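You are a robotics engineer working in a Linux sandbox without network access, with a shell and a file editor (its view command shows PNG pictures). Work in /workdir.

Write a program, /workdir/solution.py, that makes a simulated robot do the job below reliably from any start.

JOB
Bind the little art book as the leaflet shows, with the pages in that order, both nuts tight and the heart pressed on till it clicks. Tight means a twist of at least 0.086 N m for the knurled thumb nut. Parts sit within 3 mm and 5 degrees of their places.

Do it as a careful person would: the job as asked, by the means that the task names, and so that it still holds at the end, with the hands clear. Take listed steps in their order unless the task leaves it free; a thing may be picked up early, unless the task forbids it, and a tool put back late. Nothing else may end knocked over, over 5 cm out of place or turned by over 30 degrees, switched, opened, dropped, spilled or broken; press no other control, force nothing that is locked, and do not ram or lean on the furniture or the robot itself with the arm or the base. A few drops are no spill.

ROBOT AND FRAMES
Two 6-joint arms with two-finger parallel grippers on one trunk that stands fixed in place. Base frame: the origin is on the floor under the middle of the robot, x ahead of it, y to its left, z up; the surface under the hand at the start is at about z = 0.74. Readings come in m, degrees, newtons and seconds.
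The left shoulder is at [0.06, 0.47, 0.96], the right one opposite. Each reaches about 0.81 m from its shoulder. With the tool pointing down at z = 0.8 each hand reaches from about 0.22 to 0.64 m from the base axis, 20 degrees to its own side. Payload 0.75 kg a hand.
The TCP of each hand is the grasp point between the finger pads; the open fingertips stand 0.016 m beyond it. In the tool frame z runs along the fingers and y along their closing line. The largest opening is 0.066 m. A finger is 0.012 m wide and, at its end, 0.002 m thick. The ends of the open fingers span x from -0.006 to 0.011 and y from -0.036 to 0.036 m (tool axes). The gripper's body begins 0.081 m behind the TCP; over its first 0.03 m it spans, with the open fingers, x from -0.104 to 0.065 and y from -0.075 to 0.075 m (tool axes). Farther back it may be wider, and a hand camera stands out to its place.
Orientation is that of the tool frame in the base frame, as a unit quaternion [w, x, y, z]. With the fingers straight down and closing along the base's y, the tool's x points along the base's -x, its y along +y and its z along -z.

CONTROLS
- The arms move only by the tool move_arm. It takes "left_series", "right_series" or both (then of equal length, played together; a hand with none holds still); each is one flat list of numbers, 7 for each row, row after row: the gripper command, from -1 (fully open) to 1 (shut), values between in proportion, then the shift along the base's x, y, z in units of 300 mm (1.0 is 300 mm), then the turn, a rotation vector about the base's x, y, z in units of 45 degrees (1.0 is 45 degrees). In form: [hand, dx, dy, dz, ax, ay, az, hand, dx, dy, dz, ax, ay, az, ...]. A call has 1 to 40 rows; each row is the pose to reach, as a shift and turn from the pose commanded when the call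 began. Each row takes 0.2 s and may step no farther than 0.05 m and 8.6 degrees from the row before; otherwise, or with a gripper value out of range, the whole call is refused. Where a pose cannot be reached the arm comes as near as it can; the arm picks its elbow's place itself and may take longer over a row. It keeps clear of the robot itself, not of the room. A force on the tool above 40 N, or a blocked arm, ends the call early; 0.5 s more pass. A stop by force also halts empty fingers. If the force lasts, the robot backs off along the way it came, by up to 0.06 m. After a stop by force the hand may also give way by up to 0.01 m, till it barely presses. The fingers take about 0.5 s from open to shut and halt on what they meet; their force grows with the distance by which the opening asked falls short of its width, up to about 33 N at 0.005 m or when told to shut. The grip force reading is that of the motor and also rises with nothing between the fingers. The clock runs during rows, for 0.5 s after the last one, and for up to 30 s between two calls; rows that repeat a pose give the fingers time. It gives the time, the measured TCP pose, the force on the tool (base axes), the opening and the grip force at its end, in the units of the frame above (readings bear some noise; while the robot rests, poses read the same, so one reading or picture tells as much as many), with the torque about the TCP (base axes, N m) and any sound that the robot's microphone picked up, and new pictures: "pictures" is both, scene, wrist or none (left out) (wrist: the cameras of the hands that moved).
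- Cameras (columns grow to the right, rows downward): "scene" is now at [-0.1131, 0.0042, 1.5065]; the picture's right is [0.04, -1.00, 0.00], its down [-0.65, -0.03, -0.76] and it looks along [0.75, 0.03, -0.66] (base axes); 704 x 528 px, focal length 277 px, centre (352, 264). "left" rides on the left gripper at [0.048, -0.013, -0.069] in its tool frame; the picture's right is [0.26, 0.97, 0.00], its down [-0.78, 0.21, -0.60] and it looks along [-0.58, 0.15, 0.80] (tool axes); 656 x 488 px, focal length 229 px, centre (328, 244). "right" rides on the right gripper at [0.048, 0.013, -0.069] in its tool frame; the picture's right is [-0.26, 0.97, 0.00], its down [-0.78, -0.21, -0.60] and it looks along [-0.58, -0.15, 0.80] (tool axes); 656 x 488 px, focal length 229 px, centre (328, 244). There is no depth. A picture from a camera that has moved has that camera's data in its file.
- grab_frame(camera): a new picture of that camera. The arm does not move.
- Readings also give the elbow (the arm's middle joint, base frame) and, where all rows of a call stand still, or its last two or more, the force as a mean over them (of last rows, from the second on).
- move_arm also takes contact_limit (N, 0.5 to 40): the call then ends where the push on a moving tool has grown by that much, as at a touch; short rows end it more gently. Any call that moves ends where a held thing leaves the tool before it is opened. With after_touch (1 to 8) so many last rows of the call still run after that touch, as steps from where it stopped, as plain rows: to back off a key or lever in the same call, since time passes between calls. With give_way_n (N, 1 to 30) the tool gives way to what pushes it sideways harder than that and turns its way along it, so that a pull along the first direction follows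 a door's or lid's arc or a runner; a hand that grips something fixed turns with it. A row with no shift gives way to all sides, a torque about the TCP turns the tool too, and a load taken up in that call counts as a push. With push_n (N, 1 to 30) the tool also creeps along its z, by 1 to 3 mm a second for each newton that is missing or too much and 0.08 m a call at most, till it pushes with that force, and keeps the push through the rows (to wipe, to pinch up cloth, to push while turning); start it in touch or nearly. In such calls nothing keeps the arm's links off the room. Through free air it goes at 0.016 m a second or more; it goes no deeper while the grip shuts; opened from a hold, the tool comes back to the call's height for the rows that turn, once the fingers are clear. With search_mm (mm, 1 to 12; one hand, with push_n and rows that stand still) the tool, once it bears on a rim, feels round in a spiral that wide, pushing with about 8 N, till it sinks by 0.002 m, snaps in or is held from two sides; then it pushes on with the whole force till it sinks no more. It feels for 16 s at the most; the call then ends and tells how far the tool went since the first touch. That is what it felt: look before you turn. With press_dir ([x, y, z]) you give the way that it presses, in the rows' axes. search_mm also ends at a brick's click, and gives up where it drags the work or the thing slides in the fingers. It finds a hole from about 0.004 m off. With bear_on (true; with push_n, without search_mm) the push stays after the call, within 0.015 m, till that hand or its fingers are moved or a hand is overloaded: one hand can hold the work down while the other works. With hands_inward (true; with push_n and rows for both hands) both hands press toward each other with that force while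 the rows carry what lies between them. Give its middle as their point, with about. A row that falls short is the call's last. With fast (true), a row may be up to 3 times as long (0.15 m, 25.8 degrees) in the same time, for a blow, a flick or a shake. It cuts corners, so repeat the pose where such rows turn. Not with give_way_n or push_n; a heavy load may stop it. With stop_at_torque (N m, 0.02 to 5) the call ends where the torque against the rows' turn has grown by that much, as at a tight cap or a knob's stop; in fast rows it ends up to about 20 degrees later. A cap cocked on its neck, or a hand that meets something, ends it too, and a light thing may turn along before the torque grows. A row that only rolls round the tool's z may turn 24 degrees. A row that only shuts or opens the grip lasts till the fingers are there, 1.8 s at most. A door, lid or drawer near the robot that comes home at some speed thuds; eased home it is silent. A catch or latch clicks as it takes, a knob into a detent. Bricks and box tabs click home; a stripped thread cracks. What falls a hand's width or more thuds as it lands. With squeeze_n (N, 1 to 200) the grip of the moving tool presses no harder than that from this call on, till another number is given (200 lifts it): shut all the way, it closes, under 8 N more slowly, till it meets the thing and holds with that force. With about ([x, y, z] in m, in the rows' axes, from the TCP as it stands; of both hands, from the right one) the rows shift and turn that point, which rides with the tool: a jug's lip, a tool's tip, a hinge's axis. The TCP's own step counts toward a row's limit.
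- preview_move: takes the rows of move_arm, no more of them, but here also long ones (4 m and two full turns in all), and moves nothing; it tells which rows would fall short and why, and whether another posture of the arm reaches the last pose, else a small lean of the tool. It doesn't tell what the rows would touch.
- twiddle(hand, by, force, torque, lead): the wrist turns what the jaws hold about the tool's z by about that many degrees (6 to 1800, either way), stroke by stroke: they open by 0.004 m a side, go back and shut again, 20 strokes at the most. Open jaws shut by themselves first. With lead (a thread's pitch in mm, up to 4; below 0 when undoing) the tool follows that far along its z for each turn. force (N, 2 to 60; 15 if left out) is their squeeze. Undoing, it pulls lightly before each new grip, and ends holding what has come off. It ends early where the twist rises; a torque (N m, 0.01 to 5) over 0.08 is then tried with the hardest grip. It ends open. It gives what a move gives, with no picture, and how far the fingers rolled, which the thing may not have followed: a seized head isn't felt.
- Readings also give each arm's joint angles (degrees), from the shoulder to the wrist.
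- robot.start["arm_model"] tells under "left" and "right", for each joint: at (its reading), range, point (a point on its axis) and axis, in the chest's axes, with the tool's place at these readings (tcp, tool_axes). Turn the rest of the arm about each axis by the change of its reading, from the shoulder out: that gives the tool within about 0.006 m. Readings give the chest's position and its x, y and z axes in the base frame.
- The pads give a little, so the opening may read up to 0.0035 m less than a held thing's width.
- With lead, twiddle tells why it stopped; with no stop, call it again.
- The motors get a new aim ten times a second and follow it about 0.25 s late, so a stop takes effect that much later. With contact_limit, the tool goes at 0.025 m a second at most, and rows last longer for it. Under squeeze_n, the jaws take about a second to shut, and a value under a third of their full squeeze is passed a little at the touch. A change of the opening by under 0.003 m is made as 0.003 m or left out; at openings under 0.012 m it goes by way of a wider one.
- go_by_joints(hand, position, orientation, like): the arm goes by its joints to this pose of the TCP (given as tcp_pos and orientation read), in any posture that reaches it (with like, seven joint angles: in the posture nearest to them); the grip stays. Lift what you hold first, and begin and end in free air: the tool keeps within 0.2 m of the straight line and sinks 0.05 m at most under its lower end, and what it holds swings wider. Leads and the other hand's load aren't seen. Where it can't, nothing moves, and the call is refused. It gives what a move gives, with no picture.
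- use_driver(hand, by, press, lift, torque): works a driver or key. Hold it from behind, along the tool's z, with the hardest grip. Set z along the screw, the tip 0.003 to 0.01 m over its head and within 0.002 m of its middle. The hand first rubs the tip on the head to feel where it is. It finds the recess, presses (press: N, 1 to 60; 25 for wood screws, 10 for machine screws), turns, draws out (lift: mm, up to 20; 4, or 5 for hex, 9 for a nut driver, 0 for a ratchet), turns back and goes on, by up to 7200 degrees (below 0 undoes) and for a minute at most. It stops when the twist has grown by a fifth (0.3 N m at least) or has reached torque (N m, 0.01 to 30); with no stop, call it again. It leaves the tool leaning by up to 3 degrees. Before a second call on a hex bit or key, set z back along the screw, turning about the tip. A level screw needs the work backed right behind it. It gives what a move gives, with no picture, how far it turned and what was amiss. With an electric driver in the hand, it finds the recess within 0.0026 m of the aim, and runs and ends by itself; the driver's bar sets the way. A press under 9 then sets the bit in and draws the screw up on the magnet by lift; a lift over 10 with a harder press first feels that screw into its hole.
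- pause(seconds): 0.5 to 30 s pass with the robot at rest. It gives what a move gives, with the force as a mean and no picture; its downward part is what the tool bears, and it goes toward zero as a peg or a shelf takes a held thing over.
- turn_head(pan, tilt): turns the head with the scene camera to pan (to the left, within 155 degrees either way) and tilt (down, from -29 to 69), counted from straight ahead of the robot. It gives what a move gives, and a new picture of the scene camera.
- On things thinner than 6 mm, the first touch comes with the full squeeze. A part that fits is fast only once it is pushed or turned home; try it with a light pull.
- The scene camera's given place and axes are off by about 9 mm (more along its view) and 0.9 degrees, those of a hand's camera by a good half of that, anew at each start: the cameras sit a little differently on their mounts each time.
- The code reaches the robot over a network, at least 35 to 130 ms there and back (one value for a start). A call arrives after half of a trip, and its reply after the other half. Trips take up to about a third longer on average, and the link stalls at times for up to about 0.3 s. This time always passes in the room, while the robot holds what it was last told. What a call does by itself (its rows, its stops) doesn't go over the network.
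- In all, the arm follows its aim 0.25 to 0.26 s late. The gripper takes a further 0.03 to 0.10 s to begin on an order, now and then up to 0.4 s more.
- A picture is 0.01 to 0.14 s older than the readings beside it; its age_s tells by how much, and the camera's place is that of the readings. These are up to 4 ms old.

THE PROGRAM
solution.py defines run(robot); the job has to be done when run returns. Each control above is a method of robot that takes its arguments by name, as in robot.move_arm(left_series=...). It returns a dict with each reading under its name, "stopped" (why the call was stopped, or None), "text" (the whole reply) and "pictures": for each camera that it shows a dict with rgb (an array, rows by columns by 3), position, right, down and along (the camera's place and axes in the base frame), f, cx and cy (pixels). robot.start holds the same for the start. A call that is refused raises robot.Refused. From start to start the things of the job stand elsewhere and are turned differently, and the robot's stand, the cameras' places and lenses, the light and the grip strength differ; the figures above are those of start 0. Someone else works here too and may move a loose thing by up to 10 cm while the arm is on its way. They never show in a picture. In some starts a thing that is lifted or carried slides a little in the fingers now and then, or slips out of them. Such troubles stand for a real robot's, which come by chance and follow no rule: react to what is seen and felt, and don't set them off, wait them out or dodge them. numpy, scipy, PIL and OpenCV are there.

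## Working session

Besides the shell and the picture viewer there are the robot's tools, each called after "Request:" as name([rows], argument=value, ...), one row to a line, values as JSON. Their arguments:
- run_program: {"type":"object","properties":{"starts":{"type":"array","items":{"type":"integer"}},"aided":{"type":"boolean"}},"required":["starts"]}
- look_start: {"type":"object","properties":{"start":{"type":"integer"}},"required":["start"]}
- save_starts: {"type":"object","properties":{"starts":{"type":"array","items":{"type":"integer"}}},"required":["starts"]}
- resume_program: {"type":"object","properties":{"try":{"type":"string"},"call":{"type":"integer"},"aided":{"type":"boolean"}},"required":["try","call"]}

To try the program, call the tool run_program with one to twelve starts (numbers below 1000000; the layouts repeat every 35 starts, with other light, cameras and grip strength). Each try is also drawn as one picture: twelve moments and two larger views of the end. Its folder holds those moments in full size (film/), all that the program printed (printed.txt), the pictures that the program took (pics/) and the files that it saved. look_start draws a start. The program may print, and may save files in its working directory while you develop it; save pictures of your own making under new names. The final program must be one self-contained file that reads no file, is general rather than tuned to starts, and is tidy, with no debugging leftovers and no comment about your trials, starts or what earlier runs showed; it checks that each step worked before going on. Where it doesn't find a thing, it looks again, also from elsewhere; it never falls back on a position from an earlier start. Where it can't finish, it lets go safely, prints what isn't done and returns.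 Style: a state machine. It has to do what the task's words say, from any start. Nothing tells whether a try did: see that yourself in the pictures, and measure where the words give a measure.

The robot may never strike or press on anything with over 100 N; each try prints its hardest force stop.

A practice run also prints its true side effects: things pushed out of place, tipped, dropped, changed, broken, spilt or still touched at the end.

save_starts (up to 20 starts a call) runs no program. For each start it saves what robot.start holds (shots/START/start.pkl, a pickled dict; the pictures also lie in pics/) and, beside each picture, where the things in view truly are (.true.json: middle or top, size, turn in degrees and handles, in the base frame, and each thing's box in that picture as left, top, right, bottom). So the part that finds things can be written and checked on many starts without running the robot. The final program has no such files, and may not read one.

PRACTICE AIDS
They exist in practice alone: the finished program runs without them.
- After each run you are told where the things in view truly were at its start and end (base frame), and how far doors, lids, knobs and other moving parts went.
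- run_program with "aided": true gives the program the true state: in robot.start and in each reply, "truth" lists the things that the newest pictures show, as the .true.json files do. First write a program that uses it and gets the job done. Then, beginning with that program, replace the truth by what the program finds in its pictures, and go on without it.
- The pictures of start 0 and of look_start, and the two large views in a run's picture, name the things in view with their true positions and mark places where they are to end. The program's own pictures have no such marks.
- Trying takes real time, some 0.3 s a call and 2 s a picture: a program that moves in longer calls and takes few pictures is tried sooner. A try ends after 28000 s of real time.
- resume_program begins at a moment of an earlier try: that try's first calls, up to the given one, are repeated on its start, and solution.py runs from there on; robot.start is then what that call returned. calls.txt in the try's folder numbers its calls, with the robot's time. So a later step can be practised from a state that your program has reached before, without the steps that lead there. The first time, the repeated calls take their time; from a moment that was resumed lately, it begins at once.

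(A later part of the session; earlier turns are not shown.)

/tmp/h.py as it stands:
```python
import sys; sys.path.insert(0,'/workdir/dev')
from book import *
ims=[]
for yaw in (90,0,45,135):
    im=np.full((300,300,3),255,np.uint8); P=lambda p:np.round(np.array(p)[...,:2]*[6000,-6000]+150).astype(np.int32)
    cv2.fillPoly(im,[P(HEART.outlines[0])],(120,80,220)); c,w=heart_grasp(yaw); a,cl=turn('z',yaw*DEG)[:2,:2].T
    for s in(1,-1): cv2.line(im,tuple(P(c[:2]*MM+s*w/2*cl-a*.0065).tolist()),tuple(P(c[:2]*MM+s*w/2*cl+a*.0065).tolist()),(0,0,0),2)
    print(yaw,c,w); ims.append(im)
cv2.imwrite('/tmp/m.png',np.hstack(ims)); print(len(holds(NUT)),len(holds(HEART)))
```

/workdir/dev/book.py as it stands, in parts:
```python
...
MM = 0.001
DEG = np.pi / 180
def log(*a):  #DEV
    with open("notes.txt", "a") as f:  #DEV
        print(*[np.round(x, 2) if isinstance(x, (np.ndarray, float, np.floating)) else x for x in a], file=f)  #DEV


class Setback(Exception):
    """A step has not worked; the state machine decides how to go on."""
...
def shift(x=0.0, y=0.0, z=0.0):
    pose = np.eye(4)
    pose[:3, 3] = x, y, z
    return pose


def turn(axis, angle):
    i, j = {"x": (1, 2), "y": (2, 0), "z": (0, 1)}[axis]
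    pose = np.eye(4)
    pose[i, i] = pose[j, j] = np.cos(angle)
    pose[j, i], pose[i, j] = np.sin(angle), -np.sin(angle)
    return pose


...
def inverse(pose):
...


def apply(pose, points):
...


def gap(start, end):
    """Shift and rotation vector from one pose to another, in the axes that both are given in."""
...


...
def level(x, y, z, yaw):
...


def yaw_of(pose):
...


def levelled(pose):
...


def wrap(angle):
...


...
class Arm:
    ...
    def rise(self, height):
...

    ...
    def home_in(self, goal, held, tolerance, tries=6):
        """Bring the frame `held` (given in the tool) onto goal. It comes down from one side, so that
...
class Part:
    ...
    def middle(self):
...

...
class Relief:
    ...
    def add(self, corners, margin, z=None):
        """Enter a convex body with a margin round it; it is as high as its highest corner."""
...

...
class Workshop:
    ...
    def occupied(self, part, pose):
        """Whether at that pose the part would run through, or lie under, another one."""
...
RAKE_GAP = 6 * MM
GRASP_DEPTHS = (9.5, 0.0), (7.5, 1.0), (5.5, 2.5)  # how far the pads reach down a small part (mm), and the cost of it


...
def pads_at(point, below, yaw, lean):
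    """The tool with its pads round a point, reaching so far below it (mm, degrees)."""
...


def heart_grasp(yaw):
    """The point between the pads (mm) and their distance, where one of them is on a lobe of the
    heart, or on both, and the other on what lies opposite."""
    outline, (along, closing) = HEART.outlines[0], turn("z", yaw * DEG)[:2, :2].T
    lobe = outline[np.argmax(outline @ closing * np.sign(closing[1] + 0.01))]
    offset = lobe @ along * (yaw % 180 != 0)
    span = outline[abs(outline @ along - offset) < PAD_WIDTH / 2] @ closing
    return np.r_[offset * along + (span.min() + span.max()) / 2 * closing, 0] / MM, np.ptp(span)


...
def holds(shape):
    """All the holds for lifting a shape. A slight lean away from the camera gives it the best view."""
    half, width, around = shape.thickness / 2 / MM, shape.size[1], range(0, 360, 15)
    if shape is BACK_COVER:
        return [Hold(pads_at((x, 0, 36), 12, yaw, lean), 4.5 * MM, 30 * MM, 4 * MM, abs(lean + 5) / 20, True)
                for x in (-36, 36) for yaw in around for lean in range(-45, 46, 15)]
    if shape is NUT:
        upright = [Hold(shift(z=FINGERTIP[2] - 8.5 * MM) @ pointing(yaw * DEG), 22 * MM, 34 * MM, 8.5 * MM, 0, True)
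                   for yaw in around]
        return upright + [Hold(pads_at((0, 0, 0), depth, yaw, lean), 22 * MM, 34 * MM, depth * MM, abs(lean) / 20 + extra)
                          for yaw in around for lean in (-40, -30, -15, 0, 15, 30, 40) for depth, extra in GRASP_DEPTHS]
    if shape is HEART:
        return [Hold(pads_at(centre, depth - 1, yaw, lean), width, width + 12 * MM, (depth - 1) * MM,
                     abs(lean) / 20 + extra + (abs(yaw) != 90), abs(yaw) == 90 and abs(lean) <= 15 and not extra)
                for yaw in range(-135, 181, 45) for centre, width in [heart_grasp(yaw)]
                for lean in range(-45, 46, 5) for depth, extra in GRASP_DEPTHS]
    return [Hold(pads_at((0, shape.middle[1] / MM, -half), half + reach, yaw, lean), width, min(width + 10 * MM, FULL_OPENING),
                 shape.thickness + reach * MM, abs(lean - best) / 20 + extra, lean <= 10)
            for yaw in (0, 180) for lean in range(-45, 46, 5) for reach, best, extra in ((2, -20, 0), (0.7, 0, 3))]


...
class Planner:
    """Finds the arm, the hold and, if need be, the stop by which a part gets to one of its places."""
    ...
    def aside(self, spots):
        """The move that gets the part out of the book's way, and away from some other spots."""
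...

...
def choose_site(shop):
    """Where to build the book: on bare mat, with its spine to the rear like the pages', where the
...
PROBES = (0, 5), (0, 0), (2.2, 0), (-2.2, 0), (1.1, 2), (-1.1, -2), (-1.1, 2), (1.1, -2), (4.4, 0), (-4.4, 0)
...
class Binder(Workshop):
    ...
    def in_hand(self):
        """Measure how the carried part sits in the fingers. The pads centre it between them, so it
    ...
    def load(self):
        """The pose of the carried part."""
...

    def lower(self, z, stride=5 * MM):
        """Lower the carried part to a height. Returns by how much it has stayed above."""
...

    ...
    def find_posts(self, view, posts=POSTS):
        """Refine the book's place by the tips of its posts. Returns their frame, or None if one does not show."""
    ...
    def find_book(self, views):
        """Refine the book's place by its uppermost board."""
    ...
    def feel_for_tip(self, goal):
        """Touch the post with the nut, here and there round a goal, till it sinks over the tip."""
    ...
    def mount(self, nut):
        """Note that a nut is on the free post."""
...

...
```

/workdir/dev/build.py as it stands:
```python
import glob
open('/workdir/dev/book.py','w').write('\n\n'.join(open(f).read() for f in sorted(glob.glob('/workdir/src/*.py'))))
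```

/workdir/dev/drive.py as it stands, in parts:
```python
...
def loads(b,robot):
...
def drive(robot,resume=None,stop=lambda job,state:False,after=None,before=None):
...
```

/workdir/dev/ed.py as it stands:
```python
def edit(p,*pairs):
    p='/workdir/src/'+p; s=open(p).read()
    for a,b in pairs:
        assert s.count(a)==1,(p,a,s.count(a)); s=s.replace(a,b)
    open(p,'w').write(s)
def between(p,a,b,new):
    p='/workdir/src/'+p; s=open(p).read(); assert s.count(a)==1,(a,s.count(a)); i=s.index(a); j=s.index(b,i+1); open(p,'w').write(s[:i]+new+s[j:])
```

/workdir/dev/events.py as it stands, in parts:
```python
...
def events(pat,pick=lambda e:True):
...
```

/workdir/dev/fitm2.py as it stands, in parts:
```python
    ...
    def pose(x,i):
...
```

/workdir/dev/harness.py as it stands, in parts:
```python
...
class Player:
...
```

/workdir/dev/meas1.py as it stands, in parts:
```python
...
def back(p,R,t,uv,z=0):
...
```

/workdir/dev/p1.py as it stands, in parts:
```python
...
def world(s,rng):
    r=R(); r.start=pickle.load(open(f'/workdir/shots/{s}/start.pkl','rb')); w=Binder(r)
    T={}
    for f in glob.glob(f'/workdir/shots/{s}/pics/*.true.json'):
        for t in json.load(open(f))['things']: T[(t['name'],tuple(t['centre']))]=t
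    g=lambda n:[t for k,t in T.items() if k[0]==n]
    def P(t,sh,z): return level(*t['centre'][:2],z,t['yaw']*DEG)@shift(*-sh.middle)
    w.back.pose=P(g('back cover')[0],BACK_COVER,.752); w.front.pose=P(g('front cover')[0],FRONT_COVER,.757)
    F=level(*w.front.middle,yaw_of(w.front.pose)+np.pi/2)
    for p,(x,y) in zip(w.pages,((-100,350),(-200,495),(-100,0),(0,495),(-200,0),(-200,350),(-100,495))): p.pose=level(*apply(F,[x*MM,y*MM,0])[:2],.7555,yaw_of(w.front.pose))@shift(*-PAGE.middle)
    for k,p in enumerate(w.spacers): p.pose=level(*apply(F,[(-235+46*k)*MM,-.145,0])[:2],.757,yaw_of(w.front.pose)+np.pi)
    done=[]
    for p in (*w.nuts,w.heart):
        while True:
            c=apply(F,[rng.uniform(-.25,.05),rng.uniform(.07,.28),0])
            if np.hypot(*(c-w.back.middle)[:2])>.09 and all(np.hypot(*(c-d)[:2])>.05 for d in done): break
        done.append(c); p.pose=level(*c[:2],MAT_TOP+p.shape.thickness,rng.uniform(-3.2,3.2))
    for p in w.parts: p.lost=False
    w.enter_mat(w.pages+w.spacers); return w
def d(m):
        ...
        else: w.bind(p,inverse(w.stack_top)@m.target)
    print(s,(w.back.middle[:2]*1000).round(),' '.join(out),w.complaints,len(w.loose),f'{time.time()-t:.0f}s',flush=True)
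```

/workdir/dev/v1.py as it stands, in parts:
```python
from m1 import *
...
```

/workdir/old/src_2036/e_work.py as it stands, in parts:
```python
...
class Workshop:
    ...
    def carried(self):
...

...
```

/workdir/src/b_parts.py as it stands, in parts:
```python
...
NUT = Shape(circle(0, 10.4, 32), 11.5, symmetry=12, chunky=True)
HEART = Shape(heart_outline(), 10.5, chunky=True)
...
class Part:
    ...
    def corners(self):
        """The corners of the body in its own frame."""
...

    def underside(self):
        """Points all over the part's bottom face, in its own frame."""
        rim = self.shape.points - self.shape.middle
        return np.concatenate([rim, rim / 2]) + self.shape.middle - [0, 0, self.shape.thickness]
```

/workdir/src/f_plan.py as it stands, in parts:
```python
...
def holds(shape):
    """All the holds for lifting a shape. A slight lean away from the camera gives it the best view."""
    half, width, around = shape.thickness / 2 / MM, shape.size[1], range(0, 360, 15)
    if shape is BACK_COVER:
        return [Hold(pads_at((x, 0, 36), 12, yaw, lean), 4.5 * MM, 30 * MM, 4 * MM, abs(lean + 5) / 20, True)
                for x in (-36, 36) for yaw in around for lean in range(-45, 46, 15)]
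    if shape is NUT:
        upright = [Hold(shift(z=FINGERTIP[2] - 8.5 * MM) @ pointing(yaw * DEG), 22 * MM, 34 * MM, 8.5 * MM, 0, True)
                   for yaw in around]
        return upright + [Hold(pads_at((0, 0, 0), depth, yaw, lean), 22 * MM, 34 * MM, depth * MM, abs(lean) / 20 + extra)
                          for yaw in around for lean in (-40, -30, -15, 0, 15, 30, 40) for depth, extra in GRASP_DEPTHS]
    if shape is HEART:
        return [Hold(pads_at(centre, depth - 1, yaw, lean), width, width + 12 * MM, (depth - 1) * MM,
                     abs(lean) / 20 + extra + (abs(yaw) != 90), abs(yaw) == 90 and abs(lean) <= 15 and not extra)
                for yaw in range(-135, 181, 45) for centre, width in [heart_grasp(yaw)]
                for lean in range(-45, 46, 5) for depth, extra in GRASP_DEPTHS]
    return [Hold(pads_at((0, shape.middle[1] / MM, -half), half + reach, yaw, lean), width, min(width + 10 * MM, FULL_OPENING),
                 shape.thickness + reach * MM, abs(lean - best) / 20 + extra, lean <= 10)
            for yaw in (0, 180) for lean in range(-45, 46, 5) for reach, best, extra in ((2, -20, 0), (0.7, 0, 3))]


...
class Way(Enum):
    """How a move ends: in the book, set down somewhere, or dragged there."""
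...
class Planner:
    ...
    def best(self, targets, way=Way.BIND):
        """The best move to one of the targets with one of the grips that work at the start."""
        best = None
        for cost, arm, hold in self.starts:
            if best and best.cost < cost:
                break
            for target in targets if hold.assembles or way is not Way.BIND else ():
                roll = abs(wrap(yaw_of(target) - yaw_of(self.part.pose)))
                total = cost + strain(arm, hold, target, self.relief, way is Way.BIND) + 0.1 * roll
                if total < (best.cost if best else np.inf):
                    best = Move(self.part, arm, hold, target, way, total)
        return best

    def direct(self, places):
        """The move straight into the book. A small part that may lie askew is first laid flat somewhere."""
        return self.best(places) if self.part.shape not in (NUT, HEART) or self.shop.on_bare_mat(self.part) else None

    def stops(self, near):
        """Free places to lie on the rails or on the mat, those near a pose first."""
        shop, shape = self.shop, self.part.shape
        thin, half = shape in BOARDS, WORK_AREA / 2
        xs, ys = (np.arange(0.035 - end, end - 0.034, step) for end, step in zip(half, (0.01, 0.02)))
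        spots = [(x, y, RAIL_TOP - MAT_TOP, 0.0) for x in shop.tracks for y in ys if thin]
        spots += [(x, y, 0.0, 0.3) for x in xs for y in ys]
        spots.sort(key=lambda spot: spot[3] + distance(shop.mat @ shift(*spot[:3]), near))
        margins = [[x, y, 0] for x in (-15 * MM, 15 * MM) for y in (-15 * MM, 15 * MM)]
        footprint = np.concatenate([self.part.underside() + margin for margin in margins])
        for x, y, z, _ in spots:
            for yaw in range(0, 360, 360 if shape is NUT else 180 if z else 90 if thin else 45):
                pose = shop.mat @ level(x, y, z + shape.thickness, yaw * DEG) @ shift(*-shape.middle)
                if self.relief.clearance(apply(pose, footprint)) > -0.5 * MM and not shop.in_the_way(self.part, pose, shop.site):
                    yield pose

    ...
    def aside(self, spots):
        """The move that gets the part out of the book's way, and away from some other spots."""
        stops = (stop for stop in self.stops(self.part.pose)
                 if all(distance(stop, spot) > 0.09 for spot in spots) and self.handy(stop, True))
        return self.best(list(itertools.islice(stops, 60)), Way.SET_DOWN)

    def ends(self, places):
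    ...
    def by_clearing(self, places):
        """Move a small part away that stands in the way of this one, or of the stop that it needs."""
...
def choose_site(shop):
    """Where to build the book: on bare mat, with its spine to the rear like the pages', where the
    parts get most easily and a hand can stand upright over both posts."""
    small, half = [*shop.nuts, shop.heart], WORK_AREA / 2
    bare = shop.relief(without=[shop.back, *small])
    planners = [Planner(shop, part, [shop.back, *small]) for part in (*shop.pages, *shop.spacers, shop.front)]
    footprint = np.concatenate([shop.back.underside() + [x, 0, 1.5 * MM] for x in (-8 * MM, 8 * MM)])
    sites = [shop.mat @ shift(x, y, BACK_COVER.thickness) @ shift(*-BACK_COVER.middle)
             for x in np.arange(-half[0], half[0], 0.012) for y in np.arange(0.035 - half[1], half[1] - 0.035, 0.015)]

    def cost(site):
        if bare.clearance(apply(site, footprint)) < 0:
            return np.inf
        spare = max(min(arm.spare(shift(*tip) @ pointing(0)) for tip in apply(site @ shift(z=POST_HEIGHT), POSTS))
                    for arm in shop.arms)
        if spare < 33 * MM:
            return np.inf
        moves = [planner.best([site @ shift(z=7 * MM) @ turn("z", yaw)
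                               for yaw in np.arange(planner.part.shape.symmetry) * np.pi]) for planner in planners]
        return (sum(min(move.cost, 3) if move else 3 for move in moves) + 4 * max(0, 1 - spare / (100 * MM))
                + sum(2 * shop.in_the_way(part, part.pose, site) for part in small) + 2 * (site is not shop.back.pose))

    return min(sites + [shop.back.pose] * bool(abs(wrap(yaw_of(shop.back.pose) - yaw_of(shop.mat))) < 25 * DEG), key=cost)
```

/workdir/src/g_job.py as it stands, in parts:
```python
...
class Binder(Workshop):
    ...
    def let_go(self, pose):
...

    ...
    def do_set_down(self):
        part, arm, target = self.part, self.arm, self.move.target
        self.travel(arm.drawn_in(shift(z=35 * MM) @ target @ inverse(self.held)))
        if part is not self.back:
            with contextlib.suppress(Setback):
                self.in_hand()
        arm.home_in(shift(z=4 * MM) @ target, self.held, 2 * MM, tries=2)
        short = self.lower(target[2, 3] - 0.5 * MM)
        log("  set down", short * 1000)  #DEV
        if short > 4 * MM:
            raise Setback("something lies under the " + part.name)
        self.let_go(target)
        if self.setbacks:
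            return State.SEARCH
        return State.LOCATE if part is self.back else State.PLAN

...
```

View /tmp/m.png

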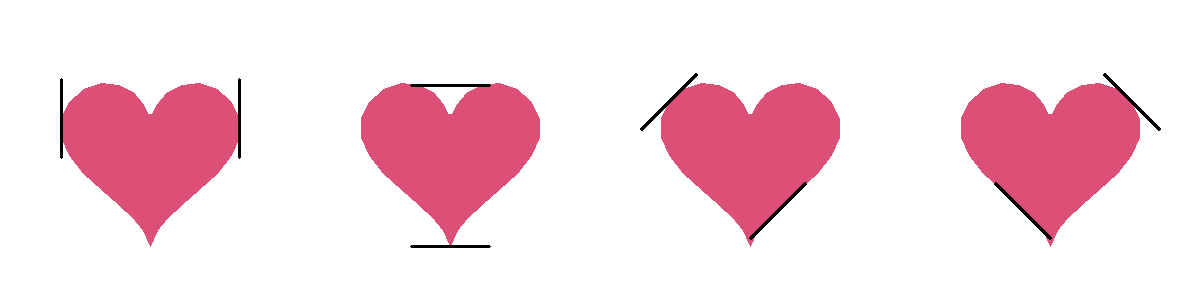

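```bash
cd /workdir; cat > /tmp/e5.py <<'EOF'
from ed import *
edit('f_plan.py',
('''GRASP_DEPTHS = (9.5, 0.0), (7.5, 1.0), (5.5, 2.5)  # how far the pads reach down a small part (mm), and the cost of it
''',''),
('''    lobe = outline[np.argmax(outline @ closing * np.sign(closing[1] + 0.01))]
    offset = lobe @ along * (yaw % 180 != 0)
''','''    bulge = outline @ closing * np.sign(closing[1] + 0.01)
    offset = np.mean(outline[bulge > bulge.max() - 0.2 * MM] @ along)
'''),
('''    half, width, around = shape.thickness / 2 / MM, shape.size[1], range(0, 360, 15)
''','''    half, width, around = shape.thickness / 2 / MM, shape.size[1], range(0, 360, 15)
    depths = [(2 * half - short, extra) for short, extra in ((2.5, 0), (4.5, 1), (6, 2.5))]
'''),
('''for depth, extra in GRASP_DEPTHS]
    if''','''for depth, extra in depths]
    if'''),
('for depth, extra in GRASP_DEPTHS]','for depth, extra in depths]'),
('pads_at(centre, depth - 1, yaw, lean), width, width + 12 * MM, (depth - 1) * MM','pads_at(centre, depth, yaw, lean), width, width + 12 * MM, depth * MM'))
EOF
PYTHONPATH=$PYTHONPATH:dev python3 /tmp/e5.py; python3 dev/build.py; cd dev; python3 /tmp/h.py
sed -i 's/    w.enter_mat(w.pages+w.spacers); return w/    import book; f=book.fit; book.fit=lambda v,p,g,*a:(g,0,0); w.enter_mat(w.pages+w.spacers,[]); book.fit=f; return w/' p1.py
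cat > p2.py <<'EOF'
# small parts on the mat's edges: is there a first move, and can the hand look and travel?
from p1 import *
import book; book.log=lambda *a:None
def edge_pose(w,p,rng,side):
    v=rng.uniform(158,174 if side<0 else 182) if rng.random()<.7 else rng.uniform(174,186); u=rng.uniform(-200,130); yaw=rng.uniform(-3.2,3.2)
    o=p.shape.outlines[0]-p.shape.middle[:2]; r=(o@turn('z',yaw)[:2,:2].T)[:,1]*side; r=r.max()*1000; rin=-(o@turn('z',yaw)[:2,:2].T*side)[:,1].min()*1000; d=v-165
    th=0 if d<0 or d>rin else np.arcsin(min(6/(r+d),.55)); z=0 if d<0 else -6 if d>rin else -d*np.tan(th)
    return w.mat@shift(u*MM,side*v*MM,z*MM)@turn('x',-side*th)@turn('z',yaw)@shift(z=p.shape.thickness)@shift(*-p.shape.middle),np.degrees(th)
for s in map(int,sys.argv[1:]):
    rng=np.random.default_rng(s); w=world(s%100,rng); w.site=choose_site(w); t=time.time(); out=[]
    if (w.mat[:3,1]@[1,0,0])<0: w.mat=w.mat@turn('z',np.pi)
    for k in range(16):
        p=[w.nuts[0],w.heart][k%2]; keep=p.pose; p.pose,th=edge_pose(w,p,rng,-1 if k<10 else 1)
        if not w.occupied(p,p.pose):
            pl=Planner(w,p); m=pl.aside([])
            c=(p.middle*1000).round().astype(int)
            if not m: out.append(f'\n   NONE {p.name} {c} th{th:.0f} starts {len(pl.starts)}')
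            else:
                t_=p.pose@m.hold.tool; out.append(f'{p.name[0]}{c[0]}:{m.arm.side[0]}{np.degrees(np.arccos(-t_[2,2])):.0f}/{m.hold.depth*1000:.0f}/{len(pl.starts)}')
        p.pose=keep
    print(s,*out,f'{time.time()-t:.0f}s',flush=True)
EOF
(python3 p2.py 0 1 2 3 4 5 6 7 8 9 > /tmp/a.txt 2>&1 & python3 p2.py 10 11 12 13 14 15 16 17 18 19 > /tmp/b.txt 2>&1; wait; cat /tmp/a.txt /tmp/b.txt)
```

```text
90 [0.         3.73532451 0.        ] 0.029658824404232287
0 [ 0.         -2.52815544  0.        ] 0.026818689110435827
45 [-4.4397362  -1.00765337  0.        ] 0.025678101301468404
135 [ 4.4397362  -1.00765337  0.        ] 0.025678101301468408
528 456
0 n359:l23/9/267 n363:l25/8/401 h361:l17/8/460 n361:l25/8/196 h354:l10/8/165 n349:l0/8/370 h362:l28/8/227 n359:l0/8/233 h350:l0/8/256 
   NONE nut [705 252 755] th32 starts 0 h710:l30/8/9 
   NONE nut [696 110 758] th0 starts 0 
   NONE heart [701 -10 756] th0 starts 0 
   NONE nut [715  -5 754] th19 starts 0 
   NONE heart [715 161 750] th0 starts 0 12s
1 n251:l15/9/131 h237:l6/8/30 n227:l15/9/118 h254:l0/8/237 n240:l13/9/22 h234:l11/8/40 n240:l15/9/31 h237:l8/8/32 n237:l15/9/91 h235:l19/8/82 n592:l40/9/4 h573:l0/8/262 n594:l0/9/183 
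   NONE heart [594  -1 753] th16 starts 0 n590:l15/9/64 
   NONE heart [591  14 753] th17 starts 0 8s
2 n276:l14/9/36 h272:l0/8/194 n283:l0/8/181 h258:l15/8/59 n256:l0/8/106 h270:l10/8/271 n261:l0/8/104 h267:l10/8/72 n265:l12/9/49 h277:l17/8/56 h607:r45/5/1 n625:l15/9/55 h624:l9/8/67 
   NONE heart [603  11 754] th18 starts 0 5s
3 n264:l6/9/39 h261:l0/8/85 n269:l5/9/46 h256:l12/8/52 n264:l0/8/133 h255:l10/8/85 n267:l10/9/65 h253:l20/8/94 n265:l3/9/16 h263:l11/8/50 n614:l20/9/44 h623:l35/5/4 n616:l15/9/64 h618:r29/8/6 n617:l30/9/20 h605:r35/8/18 9s
4 n257:l6/9/24 h261:l4/8/35 n253:l15/9/41 h255:l5/8/33 n251:l15/9/60 h259:l16/8/46 n267:l0/9/110 h246:l5/8/54 n255:l11/9/25 h267:l0/8/108 n605:l19/9/44 h602:l6/8/30 n610:l15/9/82 h610:l2/8/111 n591:l0/9/308 h606:l10/8/105 5s
5 n251:l15/9/83 h262:l4/8/40 n252:l6/9/40 h251:l10/8/74 n258:l9/9/11 h258:l2/8/58 n255:l8/9/15 h255:l8/8/46 n266:l0/8/138 h243:r30/8/76 n613:l15/9/87 h607:l15/8/45 n588:l30/6/8 h610:l5/8/87 n605:l30/7/3 h613:l35/5/3 5s
6 n289:l18/9/112 h295:l13/8/98 n297:l14/9/113 h292:l9/8/148 n311:l0/8/501 h292:l9/8/125 n312:l0/8/489 h291:l0/8/244 n295:l22/8/108 h303:l12/8/250 n644:l15/9/72 
   NONE heart [644 133 754] th28 starts 0 
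   NONE nut [649 117 754] th18 starts 0 
   NONE heart [657  13 750] th0 starts 0 n651:l40/9/12 h634:l35/8/28 10s
7 n228:l15/9/75 h209:l16/8/22 n217:l15/9/23 h231:l10/8/73 n208:l15/9/45 h235:l10/8/51 n231:l15/9/63 h223:l10/8/93 n205:l15/9/40 h213:l12/5/2 n550:l0/8/384 h571:l8/8/233 n564:l5/9/146 h564:l13/8/246 n574:l0/8/217 h569:l14/8/159 6s
8 n305:l0/8/307 h293:l26/8/119 n294:l13/9/81 h303:l0/8/265 n303:l0/8/307 h296:l18/8/111 n307:l0/8/315 h283:l0/8/136 n281:l0/8/187 h294:l15/8/91 n641:l19/9/11 h647:l31/8/7 n641:l14/9/48 h638:l18/8/31 n646:l13/9/59 h648:l30/8/14 6s
9 n270:l0/8/275 h249:l13/8/78 n251:l15/9/118 h242:r15/8/127 n260:l13/9/47 h259:r14/8/72 n266:r0/8/284 h266:r10/8/287 n252:l11/9/72 h259:r2/8/52 n606:l40/6/2 h614:l15/8/60 n608:l40/6/3 h609:l26/8/28 n609:l28/9/27 h609:r45/8/6 10s
10 n251:r15/9/91 h246:r7/8/54 n266:l0/8/277 h270:l10/8/269 n269:l0/9/149 h264:r10/8/258 n253:l0/9/73 h257:l4/8/15 n265:l0/8/283 h243:r10/8/130 n610:l30/7/6 h605:r36/5/1 n608:l30/9/42 h592:l30/8/78 h604:l28/8/6 7s
11 n226:l15/9/66 h213:l18/8/41 n215:l11/7/4 h224:r40/8/20 n217:l7/7/3 h208:l32/8/10 n213:l21/9/14 h224:l20/8/118 n227:l15/9/82 h207:l25/8/65 n565:l30/9/29 h550:l0/5/45 n569:l0/6/29 h547:l20/8/60 h556:l32/8/3 7s
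12 n250:l13/9/79 h262:l0/8/268 n246:l15/9/77 h246:r15/8/84 n249:r15/9/122 h255:l10/8/82 n270:r0/8/272 h250:r23/8/76 n269:r0/8/290 h248:r20/8/95 n604:l30/7/15 h612:l40/5/3 n607:l15/9/92 
   NONE heart [601 -32 755] th17 starts 0 n596:r30/9/66 
   NONE heart [602 -57 754] th28 starts 0 9s
13 n261:l13/9/58 h264:l7/8/95 n253:l0/9/202 h263:l2/8/98 n278:l0/8/335 h257:l2/8/32 n289:r0/8/341 h265:l11/8/101 n269:r9/9/83 h261:r0/8/160 
   NONE nut [616  23 754] th22 starts 0 h597:l13/8/76 n608:l15/9/38 
   NONE nut [613  19 755] th33 starts 0 h595:l23/8/38 8s
14 n271:l0/8/93 h274:l7/8/65 n269:l0/8/113 h290:l5/8/347 n273:l5/9/100 h265:l0/8/116 n275:l7/9/92 h289:l0/8/336 n277:l11/9/79 h266:l5/8/132 n610:l40/9/12 h631:l25/8/40 
   NONE nut [632  -8 752] th0 starts 0 h626:l45/5/1 
   NONE nut [609 -19 758] th0 starts 7 h631:l40/8/8 6s
15 n203:l15/9/62 h215:l13/8/30 n206:l15/9/58 h203:l20/8/32 n224:l15/9/126 h237:l25/8/102 n234:l15/9/79 h224:l15/8/22 n221:l14/9/10 h204:l20/8/59 h563:l30/8/28 n566:l30/9/43 h557:l0/5/48 n551:l0/6/84 h556:l0/5/54 6s
16 n225:l15/9/56 h232:l23/8/28 n228:l15/9/83 h225:l7/8/30 n220:l18/9/12 h243:l10/8/139 n232:l15/9/78 h214:l15/8/41 n226:l16/9/14 h219:l32/8/23 n580:l0/9/77 h575:l0/8/169 n551:l0/8/278 h572:l20/8/117 n567:l17/9/296 h564:l20/8/246 7s
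17 n283:l0/8/215 h264:l10/8/59 n289:l0/8/181 h275:l15/8/53 n269:l0/9/92 h262:l9/8/63 n271:l11/9/41 h273:l5/8/31 n283:l0/8/263 h286:l0/8/252 n624:l14/9/58 h620:l7/8/48 n607:l0/6/53 h617:l11/8/15 n622:l15/9/70 h616:l19/8/33 6s
18 n259:l9/9/32 h273:l10/8/193 n251:l12/9/40 h260:l3/8/21 n257:l0/8/100 h253:l11/8/47 n251:l15/9/41 h262:l6/8/54 n267:l0/9/127 h249:l11/8/44 n617:l30/9/17 h614:l10/8/70 n610:l17/9/47 h607:l20/8/46 n605:l0/9/116 h609:l15/8/54 5s
19 n285:l0/8/274 h277:l15/8/62 n286:l0/8/257 h280:l5/8/44 n287:l0/8/275 h268:l15/8/91 n288:l0/8/259 h288:l0/8/208 n289:l0/8/268 h287:l0/8/122 n628:l15/9/37 
   NONE heart [618 119 754] th27 starts 2 n623:l15/9/29 h621:l12/8/42 n626:l40/9/16 h630:l8/8/84 7s
```

```bash
cd /workdir/dev; cat > u2.py <<'EOF'
from v1 import *
import book,glob,json; book.log=lambda *a:None
from drive import loads
seen=set()
for d in sorted(glob.glob('/workdir/runs/038*'))+sorted(glob.glob('/workdir/runs/036*')):
    s=d.split('start')[1]
    if s in seen: continue
    seen.add(s); cks=pickle.load(open(d+'/ck.pkl','rb')); P=Player(d); job,st=loads(cks[0][2],P)
    print(s,(job.mat[:2,3]*1000).round(),*[f"{p.name[0]}{(p.middle[:2]*1000).round().astype(int)}{(apply(inverse(job.mat),p.middle)[:2]*1000).round().astype(int)}" for p in(*job.nuts,job.heart,job.back) if p.pose is not None])
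for s in range(20):
    if str(s) in seen: continue
    T={}
    for f in glob.glob(f'/workdir/shots/{s}/pics/*.true.json'):
        for t in json.load(open(f))['things']:
            if 'nut' in t['name'] or 'heart' in t['name'] or 'back' in t['name']: T[t['name'],tuple(t['centre'])]=1
    print(s,list(T))
EOF
python3 u2.py
```

```text
0 [524. 102.] n[525 176][-74   3] n[452  34][ 66 -73] h[396  69][  29 -128] b[623 191][-86 102]
10 [424.  29.] n[255 -44][  78 -167] n[270  82][ -48 -156] h[382  71][-41 -43] b[573   4][ 20 150]
12 [418. -10.] n[324  50][-63 -92] n[277  69][ -84 -138] h[597 -43][ 40 178] b[511  33][-39  94]
14 [447.  91.] n[574 177][-86 127] n[305 103][ -12 -142] h[565  92][ -1 118] b[447  83][8 0]
15 [384. 152.] n[476 320][-173   84] n[298 168][-12 -86] h[206  54][ 106 -172] b[520 205][-60 134]
16 [400. 192.] n[391 282][-90  -4] n[353 233][-43 -44] h[231 214][ -32 -167] b[530 177][ 23 129]
19 [440. 216.] n[283 249][ -33 -157] n[595 181][ 36 155] h[276 497][-281 -164] b[501 227][-11  62]
3 [440.  42.] n[514  93][-49  75] n[276 260][-223 -159] h[ 272 -178][ 216 -173] b[422  43][ -1 -18]
7 [384. 246.] n[514 379][-136  127] n[450 222][22 67] h[352 160][ 87 -29] b[376 265][-18  -8]
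9 [425.  41.] n[606  48][-13 180] n[527 -45][ 83 104] h[584 218][-182  154] b[442  84][-43  15]
1 [402. 113.] n[534 230][-113  136] n[349 158][-47 -52] h[403 191][-77   4] b[518 110][  7 116]
11 [389.  57.] n[521  22][ 33 132] n[320 125][-68 -69] h[560 282][-227  169] b[539 160][-104  150]
17 [432. 241.] n[577 236][  3 145] n[281 350][-107 -152] h[292 279][ -36 -140] b[567 350][-110  134]
4 [434. 289.] n[593 263][ 27 159] n[499 456][-166   67] h[541 388][-97 108] b[346 347][-58 -87]
2 [('back cover', (0.571, 0.17, 0.777))]
5 [('back cover', (0.539, 0.111, 0.777))]
6 [('back cover', (0.457, 0.141, 0.777))]
8 [('back cover', (0.555, 0.109, 0.777))]
13 [('back cover', (0.581, 0.149, 0.777))]
18 [('back cover', (0.484, 0.208, 0.777))]
```

```bash
cd /workdir; cat > /tmp/e5.py <<'EOF'
from ed import *
edit('f_plan.py',
('for lean in (-40, -30, -15, 0, 15, 30, 40) for','for lean in range(-60, 61, 10) for'),
('for lean in range(-45, 46, 5) for depth, extra in depths]','for lean in range(-65, 66, 5) for depth, extra in depths]'))
EOF
PYTHONPATH=$PYTHONPATH:dev python3 /tmp/e5.py; python3 dev/build.py; cd dev; cat > p3.py <<'EOF'
exec(open('p2.py').read().split('for s in map')[0])
for s in map(int,sys.argv[1:]):
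    rng=np.random.default_rng(s); w=world(s%100,rng); w.site=choose_site(w); t=time.time(); out=[]; n=0
    for k in range(300):
        p=[w.nuts[0],w.heart][n%2]; keep=p.pose; p.pose,th=edge_pose(w,p,rng,1)
        if not w.occupied(p,p.pose) and .57<p.middle[0]<.615 and p.middle[1]<.12 and n<10:
            n+=1; pl=Planner(w,p); m=pl.aside([]) or pl.by_clearing([w.site])
            c=(p.middle*1000).round().astype(int)
            if not m: out.append(f'\n   NONE {p.name} {c} th{th:.0f} starts {len(pl.starts)} front {np.linalg.norm(p.middle-w.front.middle)*1000:.0f} back {np.linalg.norm(p.middle-w.back.middle)*1000:.0f}')
            else:
                t_=p.pose@m.hold.tool; out.append(f'{p.name[0]}{c[0]}:{m.arm.side[0]}{np.degrees(np.arccos(-t_[2,2])):.0f}/{m.hold.depth*1000:.0f}/{len(pl.starts)}')
        p.pose=keep
    print(s,*out,f'{time.time()-t:.0f}s',flush=True)
EOF
(python3 p3.py 1 2 3 5 9 > /tmp/a.txt 2>&1 & python3 p3.py 10 12 13 14 18 > /tmp/b.txt 2>&1; wait; cat /tmp/a.txt /tmp/b.txt)
```

```text
1 n598:l30/9/3 h576:r35/8/28 n590:l30/9/11 h589:l34/6/3 n589:l30/6/2 
   NONE heart [592  53 753] th15 starts 0 front 137 back 95 n592:l40/9/7 h594:r42/6/6 
   NONE nut [591  14 754] th18 starts 7 front 108 back 122 h573:l20/5/20 5s
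2 
   NONE nut [610 111 755] th26 starts 6 front 183 back 70 h612:l35/5/5 n615:l30/9/6 h593:l35/8/33 n607:l50/9/9 h603:l43/8/8 
   NONE nut [613  61 752] th0 starts 13 front 143 back 117 h590:l35/8/36 n611:l40/9/13 h606:l36/5/9 6s
3 
   NONE nut [615 -13 755] th24 starts 2 front 142 back 204 h605:r35/8/20 n604:r50/9/27 h609:l35/8/11 n612:l30/9/33 h601:l30/8/29 
   NONE nut [603 -11 758] th0 starts 24 front 138 back 192 h613:r34/8/10 n615:l33/9/15 h598:l30/8/49 9s
5 n603:l38/9/6 h598:l31/8/1 n583:l40/9/26 h602:r45/5/2 n588:l30/6/14 
   NONE heart [605  80 750] th0 starts 0 front 162 back 73 n613:l40/9/14 h603:l40/8/6 n598:r39/6/6 h607:l40/8/4 4s
9 n586:r30/9/54 h609:l45/8/6 
   NONE nut [605 -26 752] th0 starts 11 front 142 back 195 h611:r30/8/19 n602:r34/6/8 h587:r25/8/74 n602:l33/6/6 h609:r45/8/7 n606:l37/9/9 h608:l42/5/7 7s
10 n602:r30/9/22 h606:r32/8/43 n593:l40/6/12 h604:l26/8/55 
   NONE nut [591 -24 758] th0 starts 7 front 139 back 39 
   NONE heart [611 -34 750] th0 starts 0 front 142 back 58 n610:l30/7/7 h605:r45/6/9 n608:l20/9/65 h592:l30/8/91 7s
12 
   NONE nut [605  16 754] th18 starts 0 front 212 back 89 h598:l42/8/7 n613:r30/9/44 h608:r49/8/4 n591:r30/9/51 
   NONE heart [606  -3 754] th13 starts 0 front 195 back 96 n592:r30/9/49 h610:r35/5/4 n604:l20/9/25 h612:l40/5/4 6s
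13 n613:l30/6/5 h602:l40/8/22 n608:r30/9/60 h610:l42/5/8 n611:l30/6/8 h607:l45/8/17 n596:l20/9/68 h612:r35/8/35 n607:r30/9/43 h604:r45/8/16 6s
14 n612:l50/9/18 h612:l45/8/6 n610:l40/9/19 h609:r45/8/8 n611:l30/9/99 h610:l45/8/16 n613:l30/9/94 h610:l35/8/36 n609:l20/9/95 h613:r35/8/12 5s
18 n596:l20/9/58 h615:l32/8/23 n599:l20/9/57 h611:l36/8/28 n597:l20/9/55 h615:l35/8/33 n612:l35/9/22 h609:l28/8/17 n597:l20/9/52 4s
```

```bash
cd /workdir; cat > /tmp/e5.py <<'EOF'
from ed import *
edit('f_plan.py',
('''        best = None
        for cost, arm, hold in self.starts:
''','''        best = None
        if way is Way.SET_DOWN and self.part.shape in (NUT, HEART):
            targets = [self.askew(target) for target in targets]
        for cost, arm, hold in self.starts:
'''),
('''    def direct(self, places):''','''    def askew(self, stop):
        """A small part keeps the tilt that it has, comes down on its rim and falls flat when let go."""
        pose = stop @ inverse(levelled(self.part.pose)) @ self.part.pose
        return shift(z=self.part.lowest(stop) - self.part.lowest(pose)) @ pose

    def direct(self, places):'''),
('''        for x, y, z, _ in spots:
            for yaw in range(0, 360, 360 if shape is NUT else 180 if z else 90 if thin else 45):
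                pose = shop.mat @ level(x, y, z + shape.thickness, yaw * DEG) @ shift(*-shape.middle)
''','''        own = 0 if thin else (yaw_of(self.part.pose) - yaw_of(shop.mat)) / DEG
        for x, y, z, _ in spots:
            for yaw in range(0, 360, 360 if shape is NUT else 180 if z else 90 if thin else 45):
                pose = shop.mat @ level(x, y, z + shape.thickness, (own + yaw) * DEG) @ shift(*-shape.middle)
'''),
('''        return self.best(list(itertools.islice(stops, 60)), Way.SET_DOWN)
''','''        moves = filter(None, (self.best([stop], Way.SET_DOWN) for stop in stops)) if self.starts else ()
        return min(itertools.islice(moves, 20), key=lambda move: move.cost, default=None)
'''),
('''    return min(sites + [shop.back.pose] * bool(abs(wrap(yaw_of(shop.back.pose) - yaw_of(shop.mat))) < 25 * DEG), key=cost)''',
'''    if abs(wrap(yaw_of(shop.back.pose) - yaw_of(shop.mat))) < 25 * DEG and all(Planner(shop, part).starts for part in small):
        sites.append(shop.back.pose)
    return min(sites, key=cost)'''))
edit('b_parts.py',
('''    def underside(self):''','''    def lowest(self, pose):
        return apply(pose, self.corners())[:, 2].min()

    def underside(self):'''))
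edit('g_job.py',
('''        self.let_go(target)
        if self.setbacks:''','''        self.let_go(level(*target[:2, 3], part.lowest(target) + part.shape.thickness, yaw_of(target)))
        if self.setbacks:'''))
EOF
PYTHONPATH=$PYTHONPATH:dev python3 /tmp/e5.py; python3 dev/build.py; cd dev; (python3 p3.py 1 2 3 5 9 > /tmp/a.txt 2>&1 & python3 p3.py 10 12 13 14 18 > /tmp/b.txt 2>&1; wait; cat /tmp/a.txt /tmp/b.txt | grep -o "NONE.*back [0-9]*\|[0-9]*s$\|Error.*"); (python3 p1.py 0 1 2 3 4 > /tmp/a.txt 2>&1 & python3 p1.py 5 6 7 8 9 > /tmp/b.txt 2>&1; wait; cat /tmp/a.txt /tmp/b.txt)
```

```text
NONE heart [592  53 753] th15 starts 0 front 137 back 95
4s
4s
NONE nut [615 -13 755] th24 starts 2 front 142 back 204
9s
NONE heart [605  80 750] th0 starts 0 front 162 back 73
4s
6s
NONE heart [611 -34 750] th0 starts 0 front 142 back 58
5s
NONE nut [605  16 754] th18 starts 0 front 212 back 89
NONE heart [606  -3 754] th13 starts 0 front 195 back 96
6s
5s
5s
3s
0 [448. 142.] he:l-55> ba:l30 bl:l20 sp:r25> sp:l-0 pu:l20 sp:r25> sp:l-0 pi:r25> pi:l-0 sp:r25> sp:l-0 or:l20 sp:r20> sp:l-0 ye:l30 sp:r20> sp:l30 gr:l20 sp:r25D50/66 sp:r20> sp:l30 re:l20 sp:r-40D90/66 sp:r20> sp:l30 fr:r-40D120/18 fr:r20> fr:l30 nu:l-0 nu:l-30> nu:l-0(44) he:l15 [] 0 28s
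1 [296.  73.] ba:l15 bl:l20 sp:r20 pu:l20 sp:r20 pi:r20 sp:r20 or:l20 sp:r20 ye:r20 sp:r20 gr:l20 sp:r20 re:l20 sp:r20 fr:r20 nu:l-0 nu:l-0 he:l-0 [] 0 14s
2 [317.  90.] nu:l-0> nu:l-0> he:l5> ba:l-0 bl:l20 sp:r25 pu:l20 sp:r25 pi:r20 sp:r25 or:l20 sp:r25 ye:l20 sp:r25 gr:l20 sp:r25 re:l20 sp:r25 fr:r25 nu:l-0 nu:l-0 he:l-0 [] 0 17s
3 [322.  70.] ba:l-0 bl:l20 sp:r20 pu:l20 sp:r20 pi:r20 sp:r20 or:l20 sp:r20 ye:r20 sp:r20 gr:l20 sp:r20 re:l20 sp:r20(50) fr:r20 nu:l-0 nu:r-10> nu:l-0 he:l-0 [] 0 20s
4 [509. 372.] ba:l-0 bl:l20 sp:l20 pu:l20 sp:l20 pi:l20 sp:l20 or:l20 sp:l20 ye:l20 sp:l30 gr:l20 sp:l-45> sp:l20 re:l20 sp:r-40D50/0 sp:l-40> sp:l20 fr:l20 nu:l-0 nu:l-0 he:l5 [] 0 11s
5 [309.  74.] nu:l-0> ba:l-0 bl:l20 sp:r20 pu:l20 sp:r20 pi:r20 sp:r20 or:l20 sp:r20 ye:l20 sp:r20 gr:l20 sp:r20 re:l20 sp:r20 fr:r20 nu:l-0 nu:l-0 he:l-0 [] 0 15s
6 [357.  51.] nu:l-0> ba:l-0 bl:l20 sp:r20(47) pu:l20 sp:r20(47) pi:r20 sp:r20(46) or:l20 sp:r20(46) ye:l20 sp:r20(46) gr:l20 sp:r20(46) re:l20 sp:r25 fr:r40 nu:l-0 nu:l-20> nu:l-0(38) he:l-0 [] 0 24s
7 [375. 269.] bl:l20 sp:l20 pu:l20 sp:l20 pi:l20 sp:l20 or:l20 sp:l30 ye:l20 sp:l35 gr:l20 sp:r20> sp:l20 re:l20 sp:r-5D30/66 sp:l20 fr:l20 nu:l-0 nu:l-0 he:l-0 [] 0 12s
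8 [350. 106.] ba:l15 bl:l20 sp:r35(48) pu:l20 sp:r35(49) pi:l20 sp:r35(49) or:l20 sp:r35(49) ye:l20 sp:r35(49) gr:l20 sp:r35(49) re:l20 sp:r40 fr:r-35D80/18 fr:l30 nu:l-0 nu:l-0 he:l-0 [] 0 13s
9 [314.  63.] he:l-0> ba:l-0 bl:l20 sp:r20 pu:l20 sp:r20 pi:r20 sp:r20 or:l20 sp:r20 ye:r20 sp:r20 gr:l20 sp:r20 re:l20 sp:r20 fr:r20 nu:l10> nu:l-0 nu:r30> nu:l-0 he:l-0 [] 0 32s
```

```bash
cd /workdir/dev; cat > u3.py <<'EOF'
from events import *
import book
L=[]; book.log=lambda *a:L.append(a)
R={}
for e,job,V in events('038*',lambda e:e['who'] in('in_hand','find_posts','find_book')):
    L.clear()
    try:
        if e['who']=='in_hand':
            job.snap=lambda:V[0]; job.arm.grips=lambda w:True; job.in_hand(); r=[L[0][2],*L[0][3]]; k=('hand',job.carried.name[-4:])
        elif e['who']=='find_posts': job.find_posts(V[0],e['pins']); r=[min(L[0][1]),*L[0][2],L[0][3]]; k=('posts',e['state'])
        else: job.find_book(V); r=[L[0][3],L[0][1]]; k=('book',e['state'])
        R.setdefault(k,[]).append(r)
    except Setback as s: print(e['tag'],e['state'],s,[np.round(x,2) if not isinstance(x,str) else x for x in L[0]])
for k,A in R.items():
    A=np.array(A,float); print(k,len(A),'share',np.percentile(A[:,0],[0,5,50]).round(2),'mean',A[:,1:].mean(0).round(2),'sd',A[:,1:].std(0).round(2))
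EOF
time python3 u3.py
```

```text
('hand', 'page') 141 share [0.41 0.51 0.9 ] mean [ 0.29  0.05 -0.92  0.06  0.04  0.06] sd [1.01 0.12 0.8  0.32 0.29 0.26]
('posts', 'THREAD') 159 share [0.   0.11 0.82] mean [-0.09  0.06 -0.21  0.13] sd [0.42 0.41 0.5  0.51]
('posts', 'SEAT') 149 share [0.   0.24 0.71] mean [-0.04  0.04 -0.28  0.13] sd [0.35 0.5  0.73 0.48]
('hand', 'eart') 11 share [0.5  0.54 0.84] mean [-0.15  0.08 -0.78 -0.1  -0.25  0.04] sd [0.73 0.1  1.16 0.22 1.13 1.18]
('hand', 'nut') 62 share [0.4  0.5  0.83] mean [-0.13 -0.02 -0.84  0.   -0.    0.  ] sd [0.9  0.15 1.16 0.   0.   0.  ]
('hand', 'acer') 157 share [0.36 0.46 0.79] mean [ 0.81  0.03 -0.98 -0.07  0.07  0.11] sd [1.21 0.1  1.07 0.24 0.73 0.39]
('book', 'THREAD') 10 share [0.68 0.73 0.86] mean [1.] sd [0.]
('hand', 'over') 18 share [0.74 0.76 0.9 ] mean [ 1.58  0.01 -1.67  0.01  0.1  -0.05] sd [0.85 0.15 0.86 0.39 0.67 0.28]
('book', 'SCREW') 19 share [0.79 0.84 0.97] mean [1.] sd [0.]
('posts', 'SCREW') 19 share [0.29 0.45 0.59] mean [ 0.21 -0.2   0.05 -0.23] sd [0.41 0.66 0.11 0.3 ]
('book', 'TIGHTEN') 121 share [0.66 0.77 0.85] mean [1.12] sd [0.85]
('book', 'PRESS') 5 share [0.86 0.86 0.9 ] mean [1.] sd [0.]
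('book', 'CHECK') 5 share [0.8  0.81 0.82] mean [1.] sd [0.]
real	0m22.609s
user	0m21.354s
sys	0m1.299s
```

```bash
cd /workdir; for s in 7 14 19; do grep "EXP touch" runs/039_start$s/notes.txt | sed 's/EXP touch//' | cut -c1-130; echo; done
```

```text
 0 5 [-0.27  4.81  2.25] [-0.21  5.79 -0.17] 9.1 [-0.14  5.65 -0.27] 5.7 [0.45 5.97 0.03] toolz 824.85
 0 0 [-0.2   0.48  2.51] [-0.46  1.45 -0.93] 9.8 [-0.42  0.98 -0.81] 5.4 [ 0.13  1.87 -0.92] toolz 824.69
 1 0 [1.22 0.34 2.23] [ 0.21  0.4  -3.15] 6.8 [ 0.19  0.3  -3.15] 3.0 [-0.09 -0.7  -3.13] toolz 822.56
 -1 0 [-1.09  0.01  2.29] [-1.48  0.74 -1.85] 9.4 [-1.54  0.33 -1.83] 3.3 [-1.1   0.44 -1.81] toolz 824.56
 0 1 [0.13 0.55 2.23] [-0.09  0.91 -1.3 ] 7.3 [-0.1   0.79 -1.28] 4.0 [ 0.25  0.5  -1.17] toolz 824.63
 0 -1 [-0.03 -0.88  1.68] [ 0.28 -0.35 -3.44] 5.1 [ 0.29 -0.39 -3.43] 3.2 [-0.09 -0.87 -3.33] toolz 822.6
 0 -5 [-0.17 -5.08  1.82] [ 0.17 -3.62 -1.82] 9.7 [ 0.25 -3.75 -1.83] 4.0 [ 0.64 -4.41 -1.51] toolz 824.63
 2 0 [2.79 0.16 1.68] [ 3.21  1.02 -3.92] 9.6 [ 3.24  1.08 -3.83] 3.0 [ 3.15  0.61 -3.82] toolz 822.16
 -2 0 [-1.87 -0.25  2.44] [-1.48  1.24 -1.59] 13.5 [-1.39  0.99 -1.5 ] 3.2 [-1.13  0.79 -1.41] toolz 824.39
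 0 2 [-0.2   1.5   2.48] [-0.43  2.36 -1.65] 10.9 [-0.31  2.33 -1.54] 3.8 [-0.22  1.74 -1.44] toolz 824.48
 0 -2 [-0.27 -1.55  1.84] [-0.62 -0.7  -1.63] 10.0 [-0.79 -1.26 -1.43] 4.4 [-0.28 -0.75 -1.52] toolz 824.54

 0 5 [0.26 4.52 1.24] [0.08 5.74 1.16] 8.2 [0.14 5.33 1.06] 4.7 [0.23 5.43 1.07] toolz 824.92
 0 0 [0.04 0.15 1.79] [-0.5   1.32 -1.72] 8.4 [-0.41  1.33 -1.72] 2.9 [-0.82  1.36 -1.72] toolz 822.69
 1 0 [0.77 0.32 1.74] [0.98 1.1  0.12] 7.3 [0.99 0.99 0.13] 5.3 [1.19 1.13 0.23] toolz 824.92
 -1 0 [-0.51 -0.11  2.39] [-0.65  0.41 -1.93] 8.7 [-0.54  0.32 -1.92] 3.3 [-0.81  0.07 -2.12] toolz 822.33
 0 1 [0.04 0.43 1.41] [ 0.24  0.83 -2.59] 8.7 [ 0.33  0.83 -2.58] 5.3 [ 0.55  0.87 -2.67] toolz 822.06
 0 -1 [ 0.11 -1.11  1.31] [-0.18 -0.43 -1.89] 7.5 [-0.17 -0.43 -2.01] 4.6 [-0.37 -0.37 -2.01] toolz 822.22
 0 -5 [ 0.52 -4.94  2.04] [ 0.63 -4.09 -0.17] 8.9 [ 0.41 -4.64 -0.07] 5.1 [ 1.03 -4.14 -0.15] toolz 824.25
 2 0 [1.46 0.12 1.7 ] [1.82 0.52 0.01] 6.3 [1.93 0.44 0.11] 3.9 [2.4  0.18 0.13] toolz 824.07
 -2 0 [-2.65 -0.4   1.99] [-2.67  0.7  -1.93] 8.1 [-2.67  0.7  -1.83] 5.1 [-2.35  0.64 -1.92] toolz 821.9
 0 2 [-0.07  2.06  1.64] [ 0.29  3.04 -0.25] 8.9 [-0.06  2.67 -0.16] 3.8 [ 0.16  3.2  -0.26] toolz 824.11
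 0 -2 [-0.41 -1.63  1.87] [-1.74 -0.67 -2.07] 8.9 [-1.54 -0.62 -2.07] 5.8 [-2.39 -1.22 -2.08] toolz 821.88

 0 5 [-0.37  4.85  1.19] [ 0.12  5.89 -0.25] 8.6 [-0.01  5.5  -0.24] 4.4 [-0.34  5.83 -0.13] toolz 825.65
 0 0 [-0.31  0.43  2.25] [-0.71  0.73 -2.17] 8.7 [-0.67  0.83 -2.07] 4.4 [-0.92  1.02 -2.07] toolz 823.53
```

```bash
cd /workdir; cat > /tmp/e5.py <<'EOF'
from ed import *
between('g_job.py','    def feel_for_tip(self, goal):','    def mount(self','''    def feel_for_tip(self, goal):
        """Touch the post with the nut, here and there round a goal, till it sinks over the tip."""
        arm, axes = self.arm, goal @ inverse(self.held)
        for k, (x, y) in enumerate(PROBES):
            arm.home_in(shift(*axes[:2, :2] @ [x * MM, y * MM], 3 * MM) @ goal, self.held, 0.6 * MM, tries=3)
            self.lower(goal[2, 3] - 6 * MM, 1.5 * MM)
            drop = gap(self.load, goal)[2]
            log("  probe", x, y, axes[:3, :3].T @ gap(goal, self.load)[:3] * 1000, arm.preload * 1000, arm.force)  #DEV
            if drop > 4.2 * MM:
                raise Setback("the nut has missed the post")
            if k and drop > 1.2 * MM:
                return
            goal = shift(z=-max(drop, 0) if k else -drop) @ goal
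            arm.rise(8 * MM)
        raise Setback("the nut does not go over the post")

''')
EOF
PYTHONPATH=$PYTHONPATH:dev python3 /tmp/e5.py; python3 dev/build.py; cat > solution.py <<'EOF'
import sys; sys.path.insert(0,'/workdir/dev')
from drive import *
def run(robot): drive(robot)
EOF
cp -r src old/src_040; cp dev/book.py dev/book_040.py
```

```text
(no output)
```

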